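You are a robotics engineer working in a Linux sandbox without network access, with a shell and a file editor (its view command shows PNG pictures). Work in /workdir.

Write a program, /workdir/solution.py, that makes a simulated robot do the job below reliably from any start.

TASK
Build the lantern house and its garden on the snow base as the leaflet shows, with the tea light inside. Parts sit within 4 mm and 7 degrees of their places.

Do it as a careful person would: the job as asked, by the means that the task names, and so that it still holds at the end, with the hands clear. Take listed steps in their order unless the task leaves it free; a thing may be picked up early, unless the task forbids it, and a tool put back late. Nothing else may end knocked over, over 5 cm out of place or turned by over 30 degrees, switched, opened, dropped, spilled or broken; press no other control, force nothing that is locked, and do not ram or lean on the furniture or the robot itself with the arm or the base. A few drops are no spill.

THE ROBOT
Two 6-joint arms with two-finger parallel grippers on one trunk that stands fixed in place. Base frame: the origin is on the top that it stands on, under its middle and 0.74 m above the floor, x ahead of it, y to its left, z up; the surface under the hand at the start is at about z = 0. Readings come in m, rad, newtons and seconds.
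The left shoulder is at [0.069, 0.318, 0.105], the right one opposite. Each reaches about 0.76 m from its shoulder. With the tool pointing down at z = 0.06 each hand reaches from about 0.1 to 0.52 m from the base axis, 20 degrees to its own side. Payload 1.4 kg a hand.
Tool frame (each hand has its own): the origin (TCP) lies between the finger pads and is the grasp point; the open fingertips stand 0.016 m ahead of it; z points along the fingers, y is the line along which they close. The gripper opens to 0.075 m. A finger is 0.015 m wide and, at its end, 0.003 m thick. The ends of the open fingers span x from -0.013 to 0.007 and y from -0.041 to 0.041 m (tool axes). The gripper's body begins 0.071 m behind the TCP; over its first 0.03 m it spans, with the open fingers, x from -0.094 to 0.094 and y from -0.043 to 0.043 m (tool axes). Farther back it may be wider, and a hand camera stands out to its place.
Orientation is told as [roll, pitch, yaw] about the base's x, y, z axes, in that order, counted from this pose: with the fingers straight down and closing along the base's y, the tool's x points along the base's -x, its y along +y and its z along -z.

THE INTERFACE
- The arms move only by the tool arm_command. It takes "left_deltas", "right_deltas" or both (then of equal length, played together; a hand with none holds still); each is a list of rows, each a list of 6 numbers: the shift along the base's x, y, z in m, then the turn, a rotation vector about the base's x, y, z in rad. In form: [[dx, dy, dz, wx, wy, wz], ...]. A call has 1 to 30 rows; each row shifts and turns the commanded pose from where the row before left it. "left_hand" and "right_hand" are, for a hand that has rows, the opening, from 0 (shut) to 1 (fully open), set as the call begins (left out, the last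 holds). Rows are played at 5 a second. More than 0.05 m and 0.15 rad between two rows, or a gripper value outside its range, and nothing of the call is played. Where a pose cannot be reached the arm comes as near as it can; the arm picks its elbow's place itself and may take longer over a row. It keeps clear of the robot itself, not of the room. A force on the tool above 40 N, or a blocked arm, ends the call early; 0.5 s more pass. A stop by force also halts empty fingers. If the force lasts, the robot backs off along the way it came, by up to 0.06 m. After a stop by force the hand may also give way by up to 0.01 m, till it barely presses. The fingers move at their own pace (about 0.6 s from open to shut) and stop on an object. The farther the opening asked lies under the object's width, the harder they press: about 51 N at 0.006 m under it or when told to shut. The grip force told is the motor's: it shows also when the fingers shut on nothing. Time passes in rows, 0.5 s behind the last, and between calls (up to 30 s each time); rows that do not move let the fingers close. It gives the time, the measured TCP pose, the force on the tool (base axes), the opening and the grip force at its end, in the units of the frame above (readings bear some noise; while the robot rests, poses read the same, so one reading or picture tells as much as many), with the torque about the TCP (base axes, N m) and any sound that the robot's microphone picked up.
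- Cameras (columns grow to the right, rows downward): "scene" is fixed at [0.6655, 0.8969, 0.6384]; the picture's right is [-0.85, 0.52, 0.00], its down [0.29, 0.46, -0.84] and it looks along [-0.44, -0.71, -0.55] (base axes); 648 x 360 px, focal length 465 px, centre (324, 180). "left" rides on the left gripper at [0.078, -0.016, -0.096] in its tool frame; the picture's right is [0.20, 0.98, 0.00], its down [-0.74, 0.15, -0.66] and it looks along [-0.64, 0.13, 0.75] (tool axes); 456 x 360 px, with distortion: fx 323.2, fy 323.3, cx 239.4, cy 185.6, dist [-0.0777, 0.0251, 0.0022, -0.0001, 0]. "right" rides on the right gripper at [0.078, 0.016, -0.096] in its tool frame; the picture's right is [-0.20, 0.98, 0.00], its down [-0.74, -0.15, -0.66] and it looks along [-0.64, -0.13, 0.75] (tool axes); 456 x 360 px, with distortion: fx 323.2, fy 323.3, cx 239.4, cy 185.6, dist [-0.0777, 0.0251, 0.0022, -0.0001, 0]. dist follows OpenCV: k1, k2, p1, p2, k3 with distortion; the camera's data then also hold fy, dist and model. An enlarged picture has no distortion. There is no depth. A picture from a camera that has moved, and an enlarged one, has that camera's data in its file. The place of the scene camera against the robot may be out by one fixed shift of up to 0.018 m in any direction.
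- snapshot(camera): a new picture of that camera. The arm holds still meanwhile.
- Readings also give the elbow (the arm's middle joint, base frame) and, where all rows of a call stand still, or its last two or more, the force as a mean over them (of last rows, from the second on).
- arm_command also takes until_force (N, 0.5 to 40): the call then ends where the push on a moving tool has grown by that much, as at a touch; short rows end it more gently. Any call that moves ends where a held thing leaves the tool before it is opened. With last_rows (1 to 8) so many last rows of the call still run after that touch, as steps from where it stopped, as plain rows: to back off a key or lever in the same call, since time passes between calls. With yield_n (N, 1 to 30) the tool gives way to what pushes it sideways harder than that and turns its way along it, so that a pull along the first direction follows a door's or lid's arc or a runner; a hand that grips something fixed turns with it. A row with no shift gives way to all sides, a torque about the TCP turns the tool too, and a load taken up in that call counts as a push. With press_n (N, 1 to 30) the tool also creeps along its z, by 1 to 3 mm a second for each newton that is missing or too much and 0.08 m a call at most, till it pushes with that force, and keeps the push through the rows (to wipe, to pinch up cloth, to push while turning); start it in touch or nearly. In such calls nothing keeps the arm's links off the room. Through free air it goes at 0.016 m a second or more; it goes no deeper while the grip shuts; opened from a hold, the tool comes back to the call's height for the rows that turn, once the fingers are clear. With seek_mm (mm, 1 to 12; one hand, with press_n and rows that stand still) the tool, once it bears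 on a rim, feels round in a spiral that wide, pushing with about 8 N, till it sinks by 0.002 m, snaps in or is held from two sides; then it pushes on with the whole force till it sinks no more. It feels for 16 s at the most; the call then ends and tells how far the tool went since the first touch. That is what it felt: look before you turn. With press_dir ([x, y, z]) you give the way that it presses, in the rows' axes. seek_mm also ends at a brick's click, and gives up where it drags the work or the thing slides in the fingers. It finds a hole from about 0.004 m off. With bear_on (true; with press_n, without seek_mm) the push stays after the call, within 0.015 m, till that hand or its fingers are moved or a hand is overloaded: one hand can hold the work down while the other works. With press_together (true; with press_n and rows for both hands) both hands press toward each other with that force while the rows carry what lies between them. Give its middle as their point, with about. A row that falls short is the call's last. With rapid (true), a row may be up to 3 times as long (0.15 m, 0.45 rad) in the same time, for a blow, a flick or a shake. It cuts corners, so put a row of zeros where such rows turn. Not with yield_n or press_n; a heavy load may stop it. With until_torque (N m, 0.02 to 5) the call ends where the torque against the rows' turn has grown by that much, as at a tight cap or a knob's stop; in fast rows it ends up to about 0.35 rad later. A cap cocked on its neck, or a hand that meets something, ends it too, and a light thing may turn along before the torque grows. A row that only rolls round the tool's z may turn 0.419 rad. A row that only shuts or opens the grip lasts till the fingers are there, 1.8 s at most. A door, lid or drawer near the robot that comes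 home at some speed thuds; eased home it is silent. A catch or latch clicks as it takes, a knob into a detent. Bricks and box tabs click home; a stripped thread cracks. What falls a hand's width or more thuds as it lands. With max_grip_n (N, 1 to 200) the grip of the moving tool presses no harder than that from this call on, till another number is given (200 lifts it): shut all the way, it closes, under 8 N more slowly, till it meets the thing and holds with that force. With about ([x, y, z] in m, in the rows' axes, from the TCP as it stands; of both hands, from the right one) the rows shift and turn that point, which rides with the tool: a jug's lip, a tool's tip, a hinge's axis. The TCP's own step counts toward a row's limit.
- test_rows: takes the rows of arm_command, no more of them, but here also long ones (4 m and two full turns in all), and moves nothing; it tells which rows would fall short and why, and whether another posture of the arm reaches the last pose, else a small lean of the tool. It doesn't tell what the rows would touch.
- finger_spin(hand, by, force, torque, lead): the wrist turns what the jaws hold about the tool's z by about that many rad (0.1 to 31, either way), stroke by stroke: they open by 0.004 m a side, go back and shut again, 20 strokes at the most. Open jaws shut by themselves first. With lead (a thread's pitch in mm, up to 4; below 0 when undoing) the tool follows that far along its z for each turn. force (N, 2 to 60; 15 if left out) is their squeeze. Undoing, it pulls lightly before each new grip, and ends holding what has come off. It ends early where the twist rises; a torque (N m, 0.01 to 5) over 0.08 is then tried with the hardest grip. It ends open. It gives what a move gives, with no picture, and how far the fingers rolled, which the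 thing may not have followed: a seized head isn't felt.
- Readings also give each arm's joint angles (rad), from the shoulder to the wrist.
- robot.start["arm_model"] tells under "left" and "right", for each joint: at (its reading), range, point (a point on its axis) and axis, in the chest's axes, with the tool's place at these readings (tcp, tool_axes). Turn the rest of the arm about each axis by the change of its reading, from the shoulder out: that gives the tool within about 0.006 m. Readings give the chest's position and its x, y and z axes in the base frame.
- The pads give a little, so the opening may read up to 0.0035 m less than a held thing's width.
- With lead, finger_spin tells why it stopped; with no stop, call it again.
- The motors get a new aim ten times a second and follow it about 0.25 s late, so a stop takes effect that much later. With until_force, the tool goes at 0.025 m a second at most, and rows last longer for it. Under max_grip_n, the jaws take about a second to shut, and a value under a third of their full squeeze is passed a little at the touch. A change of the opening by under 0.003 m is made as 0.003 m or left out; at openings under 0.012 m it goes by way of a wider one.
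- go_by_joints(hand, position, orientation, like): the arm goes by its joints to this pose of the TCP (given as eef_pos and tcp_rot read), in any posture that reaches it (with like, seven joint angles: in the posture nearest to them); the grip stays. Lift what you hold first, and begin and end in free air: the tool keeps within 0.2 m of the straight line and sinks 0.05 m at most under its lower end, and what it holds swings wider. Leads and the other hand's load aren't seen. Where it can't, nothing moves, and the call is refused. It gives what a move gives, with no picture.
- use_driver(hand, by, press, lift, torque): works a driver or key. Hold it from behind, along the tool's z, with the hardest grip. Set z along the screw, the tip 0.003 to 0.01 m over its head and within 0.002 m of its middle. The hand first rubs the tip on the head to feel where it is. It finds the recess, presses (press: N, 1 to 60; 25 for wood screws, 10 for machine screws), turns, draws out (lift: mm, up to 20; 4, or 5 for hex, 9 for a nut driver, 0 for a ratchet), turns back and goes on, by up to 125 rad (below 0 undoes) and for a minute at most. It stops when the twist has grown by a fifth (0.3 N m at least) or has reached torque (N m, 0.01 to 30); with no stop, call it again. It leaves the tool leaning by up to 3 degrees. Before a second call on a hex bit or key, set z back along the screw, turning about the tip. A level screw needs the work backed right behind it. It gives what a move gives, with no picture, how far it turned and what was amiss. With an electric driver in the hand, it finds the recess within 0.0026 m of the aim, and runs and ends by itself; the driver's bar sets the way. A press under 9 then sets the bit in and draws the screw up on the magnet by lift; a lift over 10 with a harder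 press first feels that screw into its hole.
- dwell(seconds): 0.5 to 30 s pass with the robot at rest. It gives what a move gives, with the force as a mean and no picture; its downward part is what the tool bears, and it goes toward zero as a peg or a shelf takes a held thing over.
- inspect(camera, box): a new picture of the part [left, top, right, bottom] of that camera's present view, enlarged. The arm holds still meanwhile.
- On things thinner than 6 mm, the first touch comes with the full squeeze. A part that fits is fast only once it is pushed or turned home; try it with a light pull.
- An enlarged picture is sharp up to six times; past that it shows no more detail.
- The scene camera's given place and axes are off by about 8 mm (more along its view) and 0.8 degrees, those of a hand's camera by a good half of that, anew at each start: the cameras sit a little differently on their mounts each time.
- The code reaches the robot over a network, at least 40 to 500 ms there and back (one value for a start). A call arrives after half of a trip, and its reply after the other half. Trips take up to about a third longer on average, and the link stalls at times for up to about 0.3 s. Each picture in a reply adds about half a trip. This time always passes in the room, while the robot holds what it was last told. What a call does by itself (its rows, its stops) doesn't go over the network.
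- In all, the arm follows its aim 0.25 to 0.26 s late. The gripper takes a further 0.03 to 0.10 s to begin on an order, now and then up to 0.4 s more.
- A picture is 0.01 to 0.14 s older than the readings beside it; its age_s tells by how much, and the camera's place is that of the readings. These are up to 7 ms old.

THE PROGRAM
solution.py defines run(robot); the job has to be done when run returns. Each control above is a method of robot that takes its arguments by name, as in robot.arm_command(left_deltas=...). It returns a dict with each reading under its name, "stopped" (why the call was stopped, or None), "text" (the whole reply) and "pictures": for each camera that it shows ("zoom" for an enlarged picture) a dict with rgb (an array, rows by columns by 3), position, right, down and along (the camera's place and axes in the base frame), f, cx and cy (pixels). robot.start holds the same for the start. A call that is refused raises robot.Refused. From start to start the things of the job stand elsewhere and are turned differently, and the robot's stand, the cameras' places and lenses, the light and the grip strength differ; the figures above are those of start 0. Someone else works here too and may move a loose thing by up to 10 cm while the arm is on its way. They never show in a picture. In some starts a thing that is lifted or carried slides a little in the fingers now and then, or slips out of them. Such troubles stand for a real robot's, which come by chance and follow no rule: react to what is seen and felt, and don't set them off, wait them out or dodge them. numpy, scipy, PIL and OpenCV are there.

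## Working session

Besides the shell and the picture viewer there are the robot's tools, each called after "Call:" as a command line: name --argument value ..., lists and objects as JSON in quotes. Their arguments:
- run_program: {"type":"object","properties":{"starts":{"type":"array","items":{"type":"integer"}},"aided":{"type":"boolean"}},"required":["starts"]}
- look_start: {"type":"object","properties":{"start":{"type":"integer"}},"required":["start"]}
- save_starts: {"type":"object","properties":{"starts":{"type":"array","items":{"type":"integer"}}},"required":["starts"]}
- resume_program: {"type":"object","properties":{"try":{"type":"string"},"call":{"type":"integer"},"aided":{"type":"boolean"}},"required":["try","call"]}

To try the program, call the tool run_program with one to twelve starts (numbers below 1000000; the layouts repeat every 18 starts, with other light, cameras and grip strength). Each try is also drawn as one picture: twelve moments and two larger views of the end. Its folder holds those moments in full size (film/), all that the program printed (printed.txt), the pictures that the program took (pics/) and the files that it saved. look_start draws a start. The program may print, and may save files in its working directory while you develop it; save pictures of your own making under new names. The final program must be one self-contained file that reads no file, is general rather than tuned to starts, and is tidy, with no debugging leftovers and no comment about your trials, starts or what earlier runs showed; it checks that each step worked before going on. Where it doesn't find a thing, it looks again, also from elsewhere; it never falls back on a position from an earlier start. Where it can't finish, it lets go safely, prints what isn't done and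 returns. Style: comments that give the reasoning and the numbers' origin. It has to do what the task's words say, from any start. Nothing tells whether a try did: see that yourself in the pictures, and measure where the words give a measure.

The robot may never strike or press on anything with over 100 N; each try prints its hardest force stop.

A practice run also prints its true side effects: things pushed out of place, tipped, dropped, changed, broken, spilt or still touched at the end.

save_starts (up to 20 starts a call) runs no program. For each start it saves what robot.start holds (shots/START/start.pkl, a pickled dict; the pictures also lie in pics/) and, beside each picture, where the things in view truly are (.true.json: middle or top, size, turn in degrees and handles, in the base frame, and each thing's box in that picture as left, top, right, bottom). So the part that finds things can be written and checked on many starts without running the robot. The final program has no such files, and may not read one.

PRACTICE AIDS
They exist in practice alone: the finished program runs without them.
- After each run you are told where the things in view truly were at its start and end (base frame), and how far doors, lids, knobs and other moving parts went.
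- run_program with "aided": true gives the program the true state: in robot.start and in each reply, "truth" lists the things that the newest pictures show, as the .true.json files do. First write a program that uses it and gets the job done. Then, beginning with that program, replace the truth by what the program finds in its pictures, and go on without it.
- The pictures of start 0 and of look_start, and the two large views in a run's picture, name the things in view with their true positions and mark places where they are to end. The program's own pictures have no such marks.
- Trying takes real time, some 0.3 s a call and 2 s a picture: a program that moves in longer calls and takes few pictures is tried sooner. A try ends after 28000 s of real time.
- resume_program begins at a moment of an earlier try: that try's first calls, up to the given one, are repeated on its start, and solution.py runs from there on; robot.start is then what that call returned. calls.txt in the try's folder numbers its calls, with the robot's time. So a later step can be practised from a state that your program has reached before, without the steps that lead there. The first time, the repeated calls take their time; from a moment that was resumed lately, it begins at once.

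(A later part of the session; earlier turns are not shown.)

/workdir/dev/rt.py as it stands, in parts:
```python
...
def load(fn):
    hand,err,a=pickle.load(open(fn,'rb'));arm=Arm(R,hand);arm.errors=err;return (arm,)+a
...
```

Call:
run_program --starts '[121,109,111,112,114,115]' --aided true

```text
start 121: the program ran to its end; ended at 1369 s after 510 calls; force stops 0; side effects: none; picture: runs/048_start121/film.png
truly, at the start (base frame, m): snow base middle [0.298, 0.22, 0.01], turned -131.0 degrees; battery tea light middle [0.347, 0.064, 0.019], turned -99.0 degrees; red door gable middle [0.463, 0.387, 0.066], turned -135.0 degrees; white back gable middle [0.502, 0.348, 0.066], turned -135.0 degrees; side wall middle [0.385, 0.465, 0.043], turned -135.0 degrees; side wall middle [0.424, 0.426, 0.043], turned -135.0 degrees; picket fence middle [0.346, 0.504, 0.029], turned -135.0 degrees; grey roof middle [0.444, 0.13, 0.04], turned -133.0 degrees; orange chimney middle [0.146, 0.319, 0.021], turned -29.0 degrees; tall fir tree middle [0.125, -0.107, 0.055], turned -113.0 degrees; small fir tree middle [-0.042, 0.08, 0.038], turned -97.0 degrees; wooden snowman middle [0.231, -0.189, 0.038], turned -172.0 degrees; star post middle [0.187, -0.021, 0.063], turned -132.0 degrees; black top hat middle [0.324, -0.174, 0.009], turned -30.0 degrees; garden block middle [0.21, 0.005, 0.008], turned -132.0 degrees; wall block middle [0.428, 0.423, 0.008], turned -135.0 degrees
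truly, at the end (base frame, m): snow base middle [0.298, 0.22, 0.01], turned -131.0 degrees; red door gable middle [0.281, 0.241, 0.07], turned -131.0 degrees; side wall middle [0.341, 0.245, 0.047], turned 139.0 degrees; side wall middle [0.285, 0.181, 0.047], turned 139.0 degrees; picket fence middle [0.3, 0.322, 0.033], turned -131.0 degrees; grey roof middle [0.312, 0.214, 0.113], turned -131.0 degrees; orange chimney middle [0.312, 0.214, 0.162], turned 126.0 degrees; tall fir tree middle [0.396, 0.263, 0.065], turned 158.0 degrees; small fir tree middle [0.273, 0.115, 0.048], turned -46.0 degrees; wooden snowman middle [0.207, 0.177, 0.048], turned -131.0 degrees; star post middle [0.349, 0.305, 0.067], turned 49.0 degrees; black top hat middle [0.208, 0.177, 0.086], turned 11.0 degrees
BUILT
cpu 264 calls 510 pics 185 MB 414

start 109: the program ran to its end; ended at 1215 s after 473 calls; force stops 0; side effects: none; picture: runs/048_start109/film.png
truly, at the start (base frame, m): snow base middle [0.281, -0.147, 0.01], turned -85.0 degrees; battery tea light middle [0.246, -0.409, 0.019], turned 32.0 degrees; red door gable middle [0.338, 0.096, 0.066], turned -90.0 degrees; white back gable middle [0.393, 0.097, 0.066], turned -90.0 degrees; side wall middle [0.228, 0.096, 0.043], turned -90.0 degrees; side wall middle [0.283, 0.096, 0.043], turned -90.0 degrees; picket fence middle [0.173, 0.095, 0.029], turned -90.0 degrees; grey roof middle [0.455, -0.2, 0.04], turned 87.0 degrees; orange chimney middle [0.102, -0.104, 0.021], turned -180.0 degrees; tall fir tree middle [0.471, -0.489, 0.055], turned -111.0 degrees; small fir tree middle [0.2, -0.343, 0.038], turned 96.0 degrees; wooden snowman middle [0.292, -0.555, 0.038], turned -66.0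 degrees; star post middle [0.422, -0.41, 0.063], turned -84.0 degrees; black top hat middle [0.188, -0.495, 0.009], turned 141.0 degrees; wall block middle [0.288, 0.096, 0.008], turned -90.0 degrees; garden block middle [0.419, -0.376, 0.008], turned -84.0 degrees
truly, at the end (base frame, m): snow base middle [0.281, -0.147, 0.01], turned -85.0 degrees; red door gable middle [0.253, -0.144, 0.07], turned -85.0 degrees; white back gable middle [0.337, -0.136, 0.07], turned -85.0 degrees; side wall middle [0.291, -0.098, 0.047], turned -175.0 degrees; picket fence middle [0.208, -0.075, 0.033], turned -85.0 degrees; grey roof middle [0.294, -0.14, 0.113], turned 95.0 degrees; orange chimney middle [0.294, -0.14, 0.162], turned -166.0 degrees; tall fir tree middle [0.317, -0.045, 0.065], turned 163.0 degrees; small fir tree middle [0.339, -0.237, 0.048], turned 89.0 degrees; wooden snowman middle [0.249, -0.242, 0.048], turned -85.0 degrees; star post middle [0.256, -0.053, 0.067], turned 94.0 degrees; black top hat middle [0.249, -0.241, 0.086], turned 146.0 degrees
BUILT
cpu 250 calls 473 pics 178 MB 395

start 111: the program ran to its end; ended at 1661 s after 624 calls; force stops 0; side effects: none; picture: runs/048_start111/film.png
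truly, at the start (base frame, m): snow base middle [0.3, 0.04, 0.01], turned -90.0 degrees; battery tea light middle [0.181, -0.19, 0.019], turned -163.0 degrees; red door gable middle [0.403, 0.297, 0.066], turned -74.0 degrees; white back gable middle [0.456, 0.312, 0.066], turned -74.0 degrees; side wall middle [0.297, 0.267, 0.043], turned -74.0 degrees; side wall middle [0.35, 0.282, 0.043], turned -74.0 degrees; picket fence middle [0.244, 0.252, 0.029], turned -74.0 degrees; grey roof middle [0.46, 0.059, 0.04], turned -95.0 degrees; orange chimney middle [0.156, -0.06, 0.021], turned -12.0 degrees; tall fir tree middle [0.387, -0.341, 0.055], turned 118.0 degrees; small fir tree middle [0.126, -0.01, 0.038], turned 64.0 degrees; wooden snowman middle [0.621, -0.156, 0.038], turned 52.0 degrees; star post middle [0.4, -0.201, 0.063], turned -89.0 degrees; black top hat middle [0.419, -0.278, 0.009], turned 1.0 degrees; wall block middle [0.355, 0.284, 0.008], turned -74.0 degrees; garden block middle [0.399, -0.166, 0.008], turned -89.0 degrees
truly, at the end (base frame, m): snow base middle [0.3, 0.04, 0.01], turned -90.0 degrees; red door gable middle [0.273, 0.045, 0.07], turned -90.0 degrees; white back gable middle [0.357, 0.045, 0.07], turned -90.0 degrees; side wall middle [0.315, 0.088, 0.047], turned 0.0 degrees; picket fence middle [0.234, 0.118, 0.033], turned -90.0 degrees; grey roof middle [0.314, 0.045, 0.113], turned -90.0 degrees; orange chimney middle [0.314, 0.045, 0.162], turned 8.0 degrees; tall fir tree middle [0.345, 0.138, 0.065], turned 40.0 degrees; small fir tree middle [0.35, -0.055, 0.048], turned 28.0 degrees; wooden snowman middle [0.26, -0.052, 0.048], turned -90.0 degrees; star post middle [0.282, 0.138, 0.067], turned -89.0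 degrees; black top hat middle [0.26, -0.052, 0.086], turned 72.0 degrees
BUILT
cpu 311 calls 624 pics 225 MB 416

start 112: the program ran to its end; ended at 1161 s after 447 calls; force stops 0; side effects: none; picture: runs/048_start112/film.png
truly, at the start (base frame, m): snow base middle [0.305, -0.064, 0.01], turned -88.0 degrees; battery tea light middle [0.478, 0.017, 0.019], turned -135.0 degrees; red door gable middle [0.335, 0.221, 0.066], turned -64.0 degrees; white back gable middle [0.384, 0.245, 0.066], turned -64.0 degrees; side wall middle [0.237, 0.172, 0.043], turned -64.0 degrees; side wall middle [0.286, 0.196, 0.043], turned -64.0 degrees; picket fence middle [0.187, 0.147, 0.029], turned -64.0 degrees; grey roof middle [0.475, -0.115, 0.04], turned 95.0 degrees; orange chimney middle [0.371, -0.433, 0.021], turned 167.0 degrees; tall fir tree middle [0.443, -0.446, 0.055], turned -104.0 degrees; small fir tree middle [0.157, -0.072, 0.038], turned -39.0 degrees; wooden snowman middle [0.563, -0.322, 0.038], turned 106.0 degrees; star post middle [0.39, -0.31, 0.063], turned -90.0 degrees; black top hat middle [0.154, -0.4, 0.009], turned 152.0 degrees; wall block middle [0.29, 0.198, 0.008], turned -64.0 degrees; garden block middle [0.39, -0.275, 0.008], turned -90.0 degrees
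truly, at the end (base frame, m): snow base middle [0.305, -0.064, 0.01], turned -88.0 degrees; red door gable middle [0.278, -0.06, 0.07], turned -88.0 degrees; white back gable middle [0.362, -0.057, 0.07], turned -88.0 degrees; side wall middle [0.319, -0.016, 0.047], turned 2.0 degrees; picket fence middle [0.187, 0.147, 0.029], turned -64.0 degrees; grey roof middle [0.32, -0.059, 0.113], turned 92.0 degrees; orange chimney middle [0.398, -0.415, 0.009], turned -165.0 degrees; tall fir tree middle [0.443, -0.446, 0.055], turned -104.0 degrees; small fir tree middle [0.157, -0.072, 0.038], turned -39.0 degrees; wooden snowman middle [0.563, -0.322, 0.038], turned 106.0 degrees; star post middle [0.39, -0.31, 0.063], turned -90.0 degrees; black top hat middle [0.154, -0.4, 0.009], turned 152.0 degrees; garden block middle [0.39, -0.275, 0.008], turned -90.0 degrees
TROUBLE the chimney does not get into its place
cpu 283 calls 447 pics 156 MB 395

start 114: the program ran to its end; ended at 1331 s after 512 calls; force stops 0; side effects: none; picture: runs/048_start114/film.png
truly, at the start (base frame, m): snow base middle [0.279, 0.117, 0.01], turned -91.0 degrees; battery tea light middle [0.138, 0.247, 0.019], turned -178.0 degrees; red door gable middle [0.342, 0.396, 0.066], turned -91.0 degrees; white back gable middle [0.397, 0.394, 0.066], turned -91.0 degrees; side wall middle [0.233, 0.398, 0.043], turned -91.0 degrees; side wall middle [0.288, 0.397, 0.043], turned -91.0 degrees; picket fence middle [0.178, 0.399, 0.029], turned -91.0 degrees; grey roof middle [0.451, 0.242, 0.04], turned -81.0 degrees; orange chimney middle [0.089, 0.026, 0.021], turned 20.0 degrees; tall fir tree middle [0.42, 0.123, 0.055], turned -143.0 degrees; small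 fir tree middle [0.52, -0.101, 0.038], turned 85.0 degrees; wooden snowman middle [0.587, -0.114, 0.038], turned -43.0 degrees; star post middle [0.405, -0.13, 0.063], turned -90.0 degrees; black top hat middle [0.284, -0.221, 0.009], turned -53.0 degrees; garden block middle [0.405, -0.095, 0.008], turned -90.0 degrees; wall block middle [0.293, 0.397, 0.008], turned -91.0 degrees
truly, at the end (base frame, m): snow base middle [0.279, 0.117, 0.01], turned -91.0 degrees; red door gable middle [0.252, 0.123, 0.07], turned 89.0 degrees; side wall middle [0.293, 0.079, 0.047], turned 179.0 degrees; picket fence middle [0.214, 0.196, 0.033], turned -91.0 degrees; grey roof middle [0.292, 0.122, 0.113], turned -91.0 degrees; orange chimney middle [0.292, 0.122, 0.162], turned 131.0 degrees; tall fir tree middle [0.326, 0.214, 0.065], turned -138.0 degrees; small fir tree middle [0.327, 0.021, 0.048], turned 105.0 degrees; wooden snowman middle [0.237, 0.026, 0.048], turned -89.0 degrees; star post middle [0.26, 0.215, 0.067], turned -90.0 degrees; black top hat middle [0.237, 0.026, 0.086], turned 93.0 degrees
BUILT
cpu 269 calls 512 pics 187 MB 404

start 115: the program ran to its end; ended at 1416 s after 516 calls; force stops 0; side effects: none; picture: runs/048_start115/film.png
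truly, at the start (base frame, m): snow base middle [0.299, -0.158, 0.01], turned -92.0 degrees; battery tea light middle [0.159, -0.383, 0.019], turned -102.0 degrees; red door gable middle [0.284, 0.118, 0.066], turned -77.0 degrees; white back gable middle [0.338, 0.131, 0.066], turned -77.0 degrees; side wall middle [0.177, 0.093, 0.043], turned -77.0 degrees; side wall middle [0.23, 0.106, 0.043], turned -77.0 degrees; picket fence middle [0.123, 0.08, 0.029], turned -77.0 degrees; grey roof middle [0.471, -0.179, 0.04], turned -95.0 degrees; orange chimney middle [0.132, -0.134, 0.021], turned -136.0 degrees; tall fir tree middle [0.34, -0.521, 0.055], turned -43.0 degrees; small fir tree middle [0.46, -0.297, 0.038], turned 120.0 degrees; wooden snowman middle [0.15, -0.275, 0.038], turned -144.0 degrees; star post middle [0.405, -0.43, 0.063], turned -90.0 degrees; black top hat middle [0.217, -0.343, 0.009], turned 11.0 degrees; garden block middle [0.405, -0.395, 0.008], turned -90.0 degrees; lantern house leaflet middle [0.645, -0.178, 0.133], turned -90.0 degrees
truly, at the end (base frame, m): snow base middle [0.299, -0.158, 0.01], turned -92.0 degrees; red door gable middle [0.272, -0.152, 0.07], turned -92.0 degrees; white back gable middle [0.356, -0.155, 0.07], turned -92.0 degrees; side wall middle [0.316, -0.111, 0.047], turned 178.0 degrees; picket fence middle [0.236, -0.077, 0.033], turned -92.0 degrees; grey roof middle [0.312, -0.153, 0.113], turned -92.0 degrees; orange chimney middle [0.312, -0.153, 0.162], turned -107.0 degrees; tall fir tree middle [0.348, -0.062, 0.065], turned -131.0 degrees; small fir tree middle [0.345, -0.255, 0.048], turned 132.0 degrees; wooden snowman middle [0.255, -0.248, 0.048], turned -93.0 degrees; star post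 middle [0.285, -0.059, 0.067], turned 88.0 degrees; black top hat middle [0.254, -0.247, 0.086], turned -87.0 degrees
BUILT
cpu 263 calls 516 pics 192 MB 409
```

```bash
cd /workdir; python dev/sum.py 048 | cut -c1-200 | head -150; grep -h "examined" runs/048*/log.txt
```

```text
== 048_start109
  survey:  finds 9
 roof 208 157 394       right 2.2 0 -15 | grips 1 dabs 1 wide 0 | [-1. -1.  0.] foot 0.073 tilt 0 yaw 90
         examined roof 2 [-1.   0.1  0.4 -0.   0.1  0.1]
 chimney 243 170 394    right 1.5 0 -30 | grips 1 dabs 1 wide 1 | [-0.  0. -0.] foot 0.141 tilt 0 yaw -171
         examined roof 2 [-0.9  0.2  0.5 -0.2  0.1  0.1]
 end 463 243 394        [] | grips 0 dabs 0 wide 0 |
         examined star 2 [ 2.6  1.4 -1.1 -1.2  2.2 -0. ]
         BUILT
         cpu 250 calls 473 pics 178 MB 395
== 048_start111
  survey:  finds 9
 roof 207 157 393       left 2.5 0 -20 | grips 1 dabs 1 wide 0 | [-0. -1.  1.] foot 0.073 tilt 0 yaw -90
         examined roof 2 [-1.1  0.1  0.7 -0.1 -0.4 -0.2]
 chimney 246 170 393    left 1.7 0 -25 | grips 1 dabs 1 wide 0 | [-0.  1.  0.] foot 0.141 tilt 0 yaw 8
         examined roof 2 [-0.9 -0.3  0.1 -0.2 -0.2 -0.1]
 tall tree 282 183 393  left 1.8 0 20 | grips 2 dabs 2 wide 0 | [-0.  0.  0.] foot 0.01 tilt 0 yaw 130
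 star 380 221 393       left 2.7 0 -20 | grips 2 dabs 8 wide 2 | [-0.  1.  1.] foot 0.01 tilt 1 yaw 1
         nowatch left
         the star does not get over its place; trying again
 snowman 486 243 393    right 6.1 1 15 | grips 2 dabs 3 wide 1 | [ 0. -0.  0.] foot 0.01 tilt 0 yaw 0
 end 617 303 411        [] | grips 0 dabs 0 wide 0 |
         BUILT
         cpu 311 calls 624 pics 225 MB 416
== 048_start112
  survey:  finds 14
 tea light 83 121 393   left 4.3 0 5 | grips 1 dabs 1 wide 2 | [-1. -1.  0.] foot 0.013 tilt 0 yaw 129
         WATCH 89 tea light (array([0.478, 0.017, 0.019]), 0) -> [0.509 0.109 0.019] 0 -131.0
         the tea light is not where it was; trying again
 red gable 185 165 393  left 2.4 0 -20 | grips 1 dabs 27 wide 0 | [ 0.  0. -0.] foot 0.011 tilt 0 yaw 0
         the red gable does not go into its place; trying again
 roof 365 222 393       right 2.7 0 -25 | grips 1 dabs 1 wide 0 | [1. 0. 0.] foot 0.073 tilt 0 yaw 90
         examined roof 2 [ 0.1 -0.1  0.3 -0.1 -0.1 -0.1]
 chimney 406 236 394    right 1.5 0 35 | grips 1 dabs 0 wide 2 |
         ! 416 stopped in row 7 (right hand): the held thing left the tool; the commanded pose is n
         the right arm stopped: stopped in row 7 (right hand): the held thing left the tool; the co
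         there is no hold on the chimney; trying again
         there is no hold on the chimney; trying again
         there is no hold on the chimney; trying again
         there is no hold on the chimney; trying again
         there is no hold on the chimney; trying again
         there is no hold on the chimney; trying again
== 048_start114
  survey:  finds 9
 red gable 153 136 377  left 1.5 0 35 | grips 1 dabs 1 wide 0 | [-1. -0. -0.] foot 0.011 tilt 0 yaw -180
         ! 167 stopped in row 28 (right hand): the arm was blocked (upper arm on something outside)
         the right arm stopped: stopped in row 28 (right hand): the arm was blocked (upper arm on s
 roof 222 166 377       left 2.0 0 -15 | grips 1 dabs 1 wide 1 | [-0. -1.  0.] foot 0.073 tilt 0 yaw -91
         examined roof 2 [-1.  -0.1  0.4  0.   0.1 -0.2]
 chimney 257 180 377    left 1.4 0 -30 | grips 1 dabs 1 wide 1 | [-1. -0. -1.] foot 0.141 tilt 0 yaw 132
         examined roof 2 [-0.8 -0.3  0.8  0.1  0.  -0.2]
 end 500 262 377        [] | grips 0 dabs 0 wide 0 |
         examined star 2 [ 0.  -3.3 -0.4  1.2 -0.7  0.3]
         BUILT
         cpu 269 calls 512 pics 187 MB 404
== 048_start115
  survey:  finds 10
 roof 209 154 401       right 2.2 0 -15 | grips 1 dabs 1 wide 0 | [-0. -2.  0.] foot 0.073 tilt 0 yaw -90
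         examined roof 2 [-1.2  0.   0.7 -0.2  0.1  0. ]
 chimney 244 166 401    right 1.4 0 -25 | grips 1 dabs 1 wide 1 | [ 1. -1. -0.] foot 0.141 tilt 0 yaw -105
         examined roof 2 [-1.4  0.9  0.3 -0.5  0.3  0.3]
 snowman 378 208 401    right 6.6 1 10 | grips 2 dabs 3 wide 2 | [-1. -1. -0.] foot 0.01 tilt 0 yaw -1
 hat 477 244 401        right 3.7 0 -5 | grips 1 dabs 1 wide 0 | [-1. -2.  0.] foot 0.076 tilt 2 yaw 5
         WATCH 500 snowman (array([ 0.255, -0.248,  0.048]), 0) -> [ 0.253 -0.248  0.048] 4 -93.0
         WATCH 506 snowman (array([ 0.253, -0.248,  0.048]), 4) -> [ 0.255 -0.248  0.048] 0 -93.0
 end 509 258 409        [] | grips 0 dabs 0 wide 0 |
         BUILT
         cpu 263 calls 516 pics 192 MB 409
== 048_start121
  survey:  finds 9
 red gable 151 124 390  left 3.1 1 -20 | grips 1 dabs 1 wide 0 | [ 0.  0. -0.] foot 0.011 tilt 0 yaw 0
         examined red gable 2 [ 0.2  0.2 -0.1 -0.   0.1 -0.3]
 roof 214 155 390       left 2.4 0 -15 | grips 1 dabs 1 wide 0 | [ 1. -1.  1.] foot 0.073 tilt 0 yaw -90
         examined roof 2 [-1.2  0.1  0.6 -0.1  0.1  0.1]
 chimney 252 170 390    left 2.6 0 30 | grips 1 dabs 1 wide 0 | [1. 2. 1.] foot 0.141 tilt 0 yaw 167
         examined roof 2 [-0.9  0.7 -0.4 -0.1 -0.6  0. ]
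 tall tree 292 188 390  left 1.7 0 15 | grips 1 dabs 2 wide 0 | [1. 1. 0.] foot 0.01 tilt 0 yaw -71
         examined tall tree 2 [-0.3  0.2  0.1 -0.   0.1 -0. ]
 snowman 391 222 390    right 1.6 0 10 | grips 1 dabs 1 wide 0 | [ 0. -0.  0.] foot 0.01 tilt 0 yaw 0
         nowatch left
         WATCH 409 star (array([0.347, 0.305, 0.067]), 2) -> [0.35  0.305 0.067] 1 49.0
 fence 422 229 390      left 1.9 0 -15 | grips 1 dabs 11 wide 2 | [-0.  2.  0.] foot 0.011 tilt 0 yaw 0
 hat 480 250 390        right 5.7 0 -25 | grips 1 dabs 1 wide 0 | [0. 0. 0.] foot 0.076 tilt 2 yaw 142
         nowatch left
 end 504 259 413        [] | grips 0 dabs 0 wide 1 |
         BUILT
         cpu 264 calls 510 pics 185 MB 414
   examined roof 2 [-1.   0.1  0.4 -0.   0.1  0.1]
   examined roof 2 [-0.9  0.2  0.5 -0.2  0.1  0.1]
   examined star 2 [ 2.6  1.4 -1.1 -1.2  2.2 -0. ]
   examined roof 2 [-1.1  0.1  0.7 -0.1 -0.4 -0.2]
   examined roof 2 [-0.9 -0.3  0.1 -0.2 -0.2 -0.1]
   examined roof 2 [ 0.1 -0.1  0.3 -0.1 -0.1 -0.1]
   examined roof 2 [-1.  -0.1  0.4  0.   0.1 -0.2]
   examined roof 2 [-0.8 -0.3  0.8  0.1  0.  -0.2]
   examined star 2 [ 0.  -3.3 -0.4  1.2 -0.7  0.3]
   examined roof 2 [-1.2  0.   0.7 -0.2  0.1  0. ]
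   examined roof 2 [-1.4  0.9  0.3 -0.5  0.3  0.3]
   examined red gable 2 [ 0.2  0.2 -0.1 -0.   0.1 -0.3]
   examined roof 2 [-1.2  0.1  0.6 -0.1  0.1  0.1]
   examined roof 2 [-0.9  0.7 -0.4 -0.1 -0.6  0. ]
   examined tall tree 2 [-0.3  0.2  0.1 -0.   0.1 -0. ]
```

```bash
cd /workdir; sed -n '/mark chimney/,$p' runs/048_start112/log.txt | cut -c1-220 | head -40; echo -----; sed -n '/mark red gable/,/mark over red/p' runs/048_start114/log.txt | cut -c1-260; cd dev; python - <<'E'
import pickle,numpy as np
d=pickle.load(open('../runs/048_start114/out.pkl','rb'))
for n in (166,167,168):
    k,kw,r=d[1][n-1];print(n,k,list(kw),len(kw.get('right_deltas',[])));print('\n'.join(l[:300] for l in r['text'].splitlines() if not l.startswith(('left','chest'))))
E
```

```text
# mark chimney 406 236 394
  plan right 1.5 0 35 
   track r chimney WIDE 0.84 82 [ 0.2 -0.8 -0.9] [-0.6 -0.8 -8.8]
  plan right 1.5 0 35 
   track r chimney WIDE 0.7 43 [ 0.9  0.5 -0.5] [-0.4  0.6 13. ]
  grip [ 0.2 -0.1 -0.5 -0.2 -0.1  0.1] gap 19.4 20.8
  ! 416 stopped in row 7 (right hand): the held thing left the tool; the commanded pose is now the measured one []
the right arm stopped: stopped in row 7 (right hand): the held thing left the tool; the commanded pose is now the measured one; trying again
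   track r chimney  0.0 0 [-0.6 -0.7 -0.1] [ 0. -0.  0.]
find chimney 0.1 0.32 0.31 (array([ 0.404, -0.445,  0.004]), 83)
there is no hold on the chimney; trying again
   track r chimney  0.84 92 [ 1.9  1.7 -0.9] [ 0.   0.  -0.5]
there is no hold on the chimney; trying again
   track r chimney  0.8 89 [-0.2 -1.3 -1.1] [ 0.   0.  -0.4]
there is no hold on the chimney; trying again
   track r chimney  0.83 90 [ 0.7  1.  -0.7] [-0.   0.  -0.3]
there is no hold on the chimney; trying again
   track r chimney  0.8 86 [ 1.1 -0.6 -0.1] [-0.  -0.  -0.3]
there is no hold on the chimney; trying again
   track r chimney  0.88 100 [ 0.5 -0.3 -1.1] [0.  0.  0.1]
there is no hold on the chimney; trying again
   track r chimney  0.78 88 [ 0.7  1.6 -0.3] [0.  0.  0.1]
there is no hold on the chimney; trying again
   track r chimney  0.82 90 [ 0.3 -2.2  0. ] [ 0.   0.  -0.1]
there is no hold on the chimney; trying again
   track r chimney  0.81 87 [0.1 0.5 0.5] [-0.  -0.  -0.4]
there is no hold on the chimney; trying again
   track r chimney  0.8 86 [-1.9 -0.9 -0.6] [-0.  -0.  -0.1]
there is no hold on the chimney; trying again
   track r chimney  0.87 94 [0.6 0.2 0.4] [-0.1 -0.1  0.1]
there is no hold on the chimney; trying again
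   track r chimney  0.88 94 [-0.4 -0.1 -0.4] [-0.  -0.  -0.3]
there is no hold on the chimney; trying again
   track r chimney  0.87 93 [1.1 1.5 0.1] [-0.  -0.  -0.1]
there is no hold on the chimney; trying again
TROUBLE the chimney does not get into its place
cpu 283 calls 447 pics 156 MB 395
-----
# mark red gable 153 136 377
  plan left 1.5 0 35 
   track l rack  0.92 393 [1.5 1.4 0.9] [ 0.1 -0.2  0.2]
   track l red gable  0.91 200 [-0.2 -0.1  0.1] [-0.   0.1 -0.1]
  plan left 1.5 0 35 
   track l rack  0.83 549 [-1.9 -2.1 -0.1] [ 0.1  0.4 -0.4]
  grip [-0.6  0.4 -0.   0.1 -0.3  0. ] gap 4.1 5.0
   track l base  0.9 567 [ 0.2 -1.  -0.9] [-0.3  0.2 -0. ]
  watch 200 0.9 0.98 0.42 [0.75 0.66 0.08] 0.32
  ! 167 stopped in row 28 (right hand): the arm was blocked (upper arm on something outside); the commanded pose is now the measured one []
the right arm stopped: stopped in row 28 (right hand): the arm was blocked (upper arm on something outside); the commanded pose is now the measured one; trying again
   track l base  0.86 544 [ 0.  -0.1 -0.9] [-0.3  0.2 -0. ]
  watch 200 0.97 0.98 0.31 [ 0.28  0.84 -0.46] 0.46
   track l base  0.85 541 [ 0.  -0.1 -0. ] [-0.1  0.   0. ]
   track r base  0.92 270 [0.1 1.2 2.3] [0.5 0.3 0.6]
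   track r red gable  0.84 232 [ 0.3 -2.7 -1.5] [-1.8  0.7  0.7]
   track l red gable  0.56 72 [-0.2 -0.3  0.8] [ 0.1  0.3 -0.4]
   fused [-0.3 -1.4 -0.5 -1.6  0.4  0.2] [ 0.4 -0.4 -0.3  0.   0.2  0.2] 1.9
   = foot [ 1.1 -8.2 18.7] true-est [-1.  0. -0.] tilt 1 1.4
# mark over red gable 173 147 377
166 snapshot ['camera'] 0
taken
167 arm_command ['right_deltas'] 30
time: 518.5
right_eef_pos: [0.0759, -0.0451, 0.1943]
right_tcp_rot: [0.838, -0.288, 0.066]
right_wrist_force: [-0.7, -1.1, -0.5]
right_moment: [0.01, 0.03, 0.02]
right_finger_gap: 0.075
right_finger_force: 0.1
right_joint angles: [1.316, -0.768, 0.0, 2.314, 0.723, 1.515, 1.145]
right_elbow: [0.0191, -0.4582, 0.2949]
right joints allow a turn about the tool's z of: [0.873, -3.491]
the right upper arm leant on something, up to 26 N
stops so far: 1
stopped in row 28 (right hand): the arm was blocked (upper arm on something outside); the commanded pose is now the measured one
168 arm_command ['right_deltas'] 27
time: 524.9
right_eef_pos: [0.2912, -0.292, 0.7282]
right_tcp_rot: [-3.121, -0.854, -3.108]
right_wrist_force: [0.0, -1.5, 2.1]
right_moment: [-0.01, 0.06, 0.07]
right_finger_gap: 0.075
right_finger_force: 0.0
right_joint angles: [-0.009, -0.253, 0.0, 0.764, 0.342, 1.517, 0.028]
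right_elbow: [0.0139, -0.3001, 0.3609]
right joints allow a turn about the tool's z of: [1.745, -1.745]
stops so far: 1
```

View /workdir/runs/048_start114/film.png

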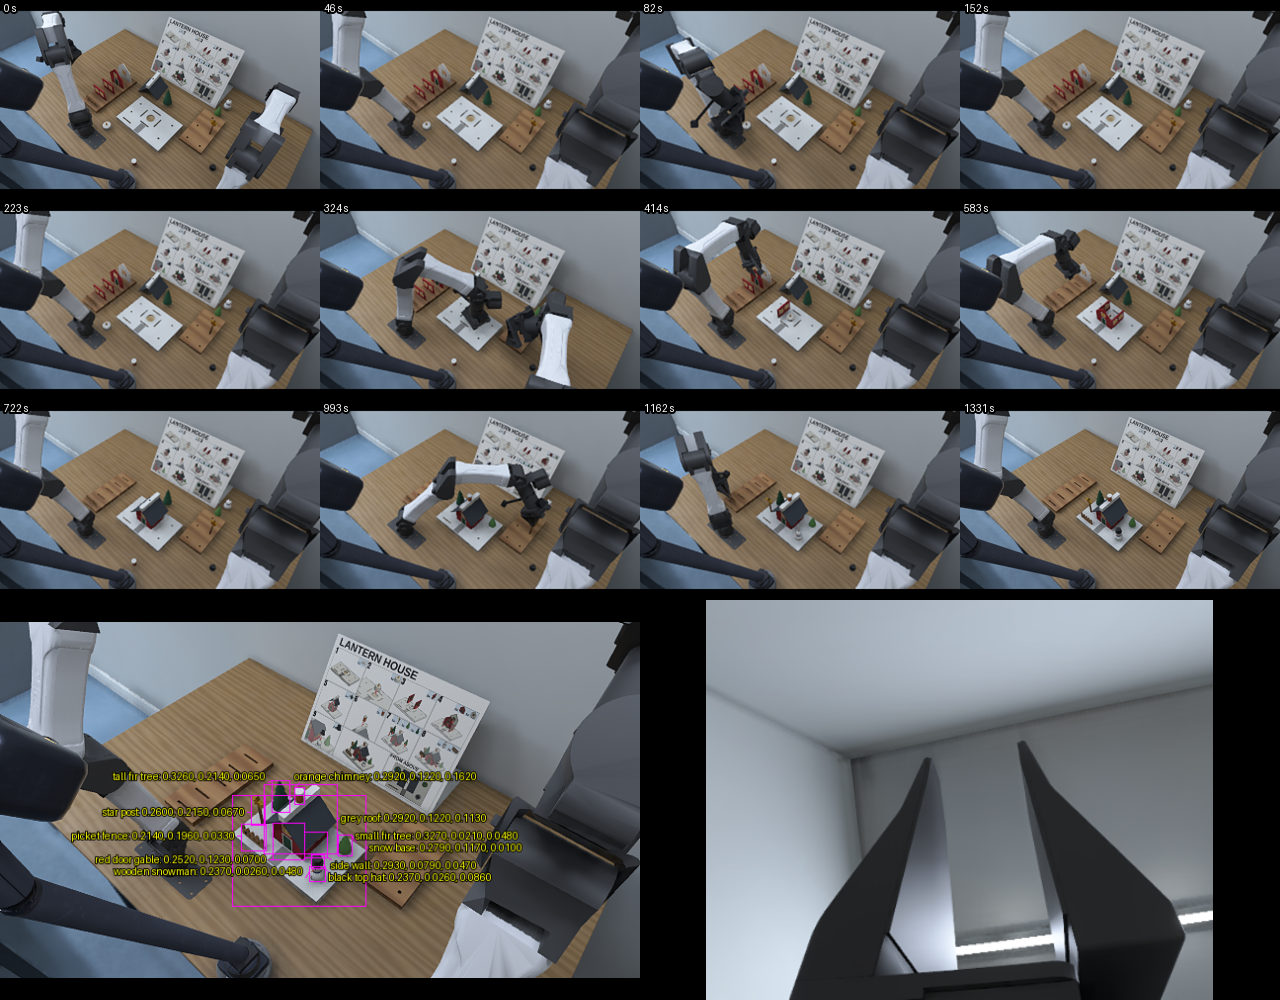

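```bash
cd /workdir; ls shots | head -30 | tr '\n' ' '; python - <<'E'
import pickle,glob,numpy as np,json
np.set_printoptions(precision=2,suppress=True,linewidth=200)
for k in range(18):
    try: d=pickle.load(open(f'shots/{k}/start.pkl','rb'))
    except Exception as e: print(k,e);continue
    s=d['pictures']['scene'];print(k,np.array(s['position']),np.array(s['along']),np.array(d['left_eef_pos']),np.array(d['right_eef_pos']))
E
grep -l "upper arm\|forearm\|blocked" runs/*/log.txt runs/*/printed.txt 2>/dev/null; ls runs/048_start114/pics | head -5
```

```text
0 1 10 11 12 13 14 15 16 17 2 3 4 5 6 7 8 9 0 [0.67 0.9  0.64] [-0.44 -0.71 -0.55] [0.19 0.63 0.12] [ 0.3  -0.24  0.13]
1 [-0.13  0.32  0.87] [ 0.44 -0.47 -0.76] [0.39 0.3  0.11] [ 0.2  -0.62  0.12]
2 [0.64 0.8  0.78] [-0.36 -0.59 -0.73] [0.19 0.63 0.12] [ 0.3  -0.24  0.13]
3 [-0.23 -0.52  1.12] [ 0.42  0.44 -0.79] [0.4  0.3  0.12] [ 0.4  -0.3   0.12]
4 [-0.08  0.33  0.83] [ 0.45 -0.42 -0.79] [0.4  0.3  0.11] [ 0.22 -0.51  0.12]
5 [0.45 0.88 0.76] [-0.12 -0.69 -0.71] [0.2  0.63 0.1 ] [ 0.3  -0.24  0.13]
6 [-0.02 -0.2   1.35] [ 0.22  0.28 -0.93] [0.2  0.62 0.11] [ 0.4  -0.3   0.12]
7 [ 0.01 -0.75  0.8 ] [ 0.23  0.65 -0.73] [0.4  0.3  0.11] [ 0.4  -0.3   0.12]
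8 [-0.11  0.39  0.83] [ 0.35 -0.57 -0.74] [0.4  0.3  0.11] [ 0.19 -0.63  0.12]
9 [-0.38  0.99  1.23] [ 0.4  -0.62 -0.67] [0.4  0.3  0.12] [ 0.39 -0.3   0.13]
10 [-0.32  0.71  0.96] [ 0.5  -0.53 -0.68] [0.39 0.3  0.12] [ 0.4  -0.3   0.12]
11 [-0.42  0.11  0.74] [ 0.75  0.1  -0.65] [0.19 0.63 0.12] [ 0.3  -0.24  0.13]
12 [ 0.1  -0.07  1.03] [ 0.21  0.27 -0.94] [0.4  0.3  0.11] [ 0.4  -0.3   0.12]
13 [0.47 0.92 1.19] [-0.14 -0.56 -0.82] [0.19 0.63 0.12] [ 0.3  -0.24  0.13]
14 [-0.04  0.33  0.93] [ 0.37 -0.53 -0.76] [0.4  0.3  0.11] [ 0.4  -0.3   0.12]
15 [-0.34  0.68  1.46] [ 0.42 -0.41 -0.81] [0.4  0.3  0.12] [ 0.4  -0.3   0.13]
16 [-0.84  2.06  1.57] [ 0.43 -0.73 -0.53] [0.39 0.22 0.12] [ 0.4  -0.3   0.12]
17 [-0.29  0.58  1.09] [ 0.43 -0.46 -0.78] [0.4  0.3  0.12] [ 0.4  -0.3   0.12]
runs/048_start114/log.txt
runs/006_start17/printed.txt
000_left.json
000_left.png
000_right.json
000_right.png
000_scene.json
```

```bash
cd /workdir; ls; ls dev src; wc -l src/*.py; ls runs | tail -30
```

```text
dev
pics
runs
shots
solution.py
src
src_038
start0
dev:
a3.py
a4.py
a5.py
a6.py
a7.py
blob.py
build.sh
c1.py
common.py
core0.py
d1.py
d2.py
d3.py
dbg1.py
draw_layouts.py
dry.py
e1.py
e10.py
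e11.py
e2.py
e3.py
e4.py
e5.py
e6.py
e7.py
e8.py
e9.py
ed.py
exp_common.py
fake.py
jl.py
kin0.py
layouts.py
leaf.py
lf.py
lg.py
lib.py
m1.py
m2.py
m3.py
m4.py
m5.py
mk.py
off.py
old_solution_e5.py
p1.py
parts.py
r1.py
rb.py
rt.py
s1.py
s2.py
sb.py
sh.py
sh2.py
shapes0.py
sum.py
t1.py
t10.py
t11.py
t12.py
t13.py
t2.py
t3.py
t4.py
t5.py
t6.py
t7.py
t8.py
t9.py
tr.py
v.py
vlib.py
w.py
x1.py
x10.py
x11.py
x12.py
x13.py
x14.py
x15.py
x16.py
x17.py
x18.py
x19.py
x2.py
x20.py
x21.py
x22.py
x23.py
x24.py
x25.py
x26.py
x27.py
x28.py
x29.py
x3.py
x4.py
x5.py
x6.py
x7.py
x8.py
x8b.py
x9.py
xlib.py

src:
a_geom.py
b_kin.py
c_solid.py
d_kit.py
d_tool.py
e_vision.py
f_arm.py
g_plan.py
h_scene.py
i_grasp.py
j_job.py
   140 src/a_geom.py
    68 src/b_kin.py
   236 src/c_solid.py
   239 src/d_kit.py
    60 src/d_tool.py
   283 src/e_vision.py
   238 src/f_arm.py
   152 src/g_plan.py
   352 src/h_scene.py
   139 src/i_grasp.py
   591 src/j_job.py
  2498 total
038_start54
038_start58
038_start60
038_start65
038_start70
039_start54
039_start58
039_start60
039_start70
039_start81
039_start85
040_start101
040_start54
040_start90
040_start92
040_start95
040_start99
041_start90
042_start90
043_start90
044_start90
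045_start90
046_start90
047_start90
048_start109
048_start111
048_start112
048_start114
048_start115
048_start121
```

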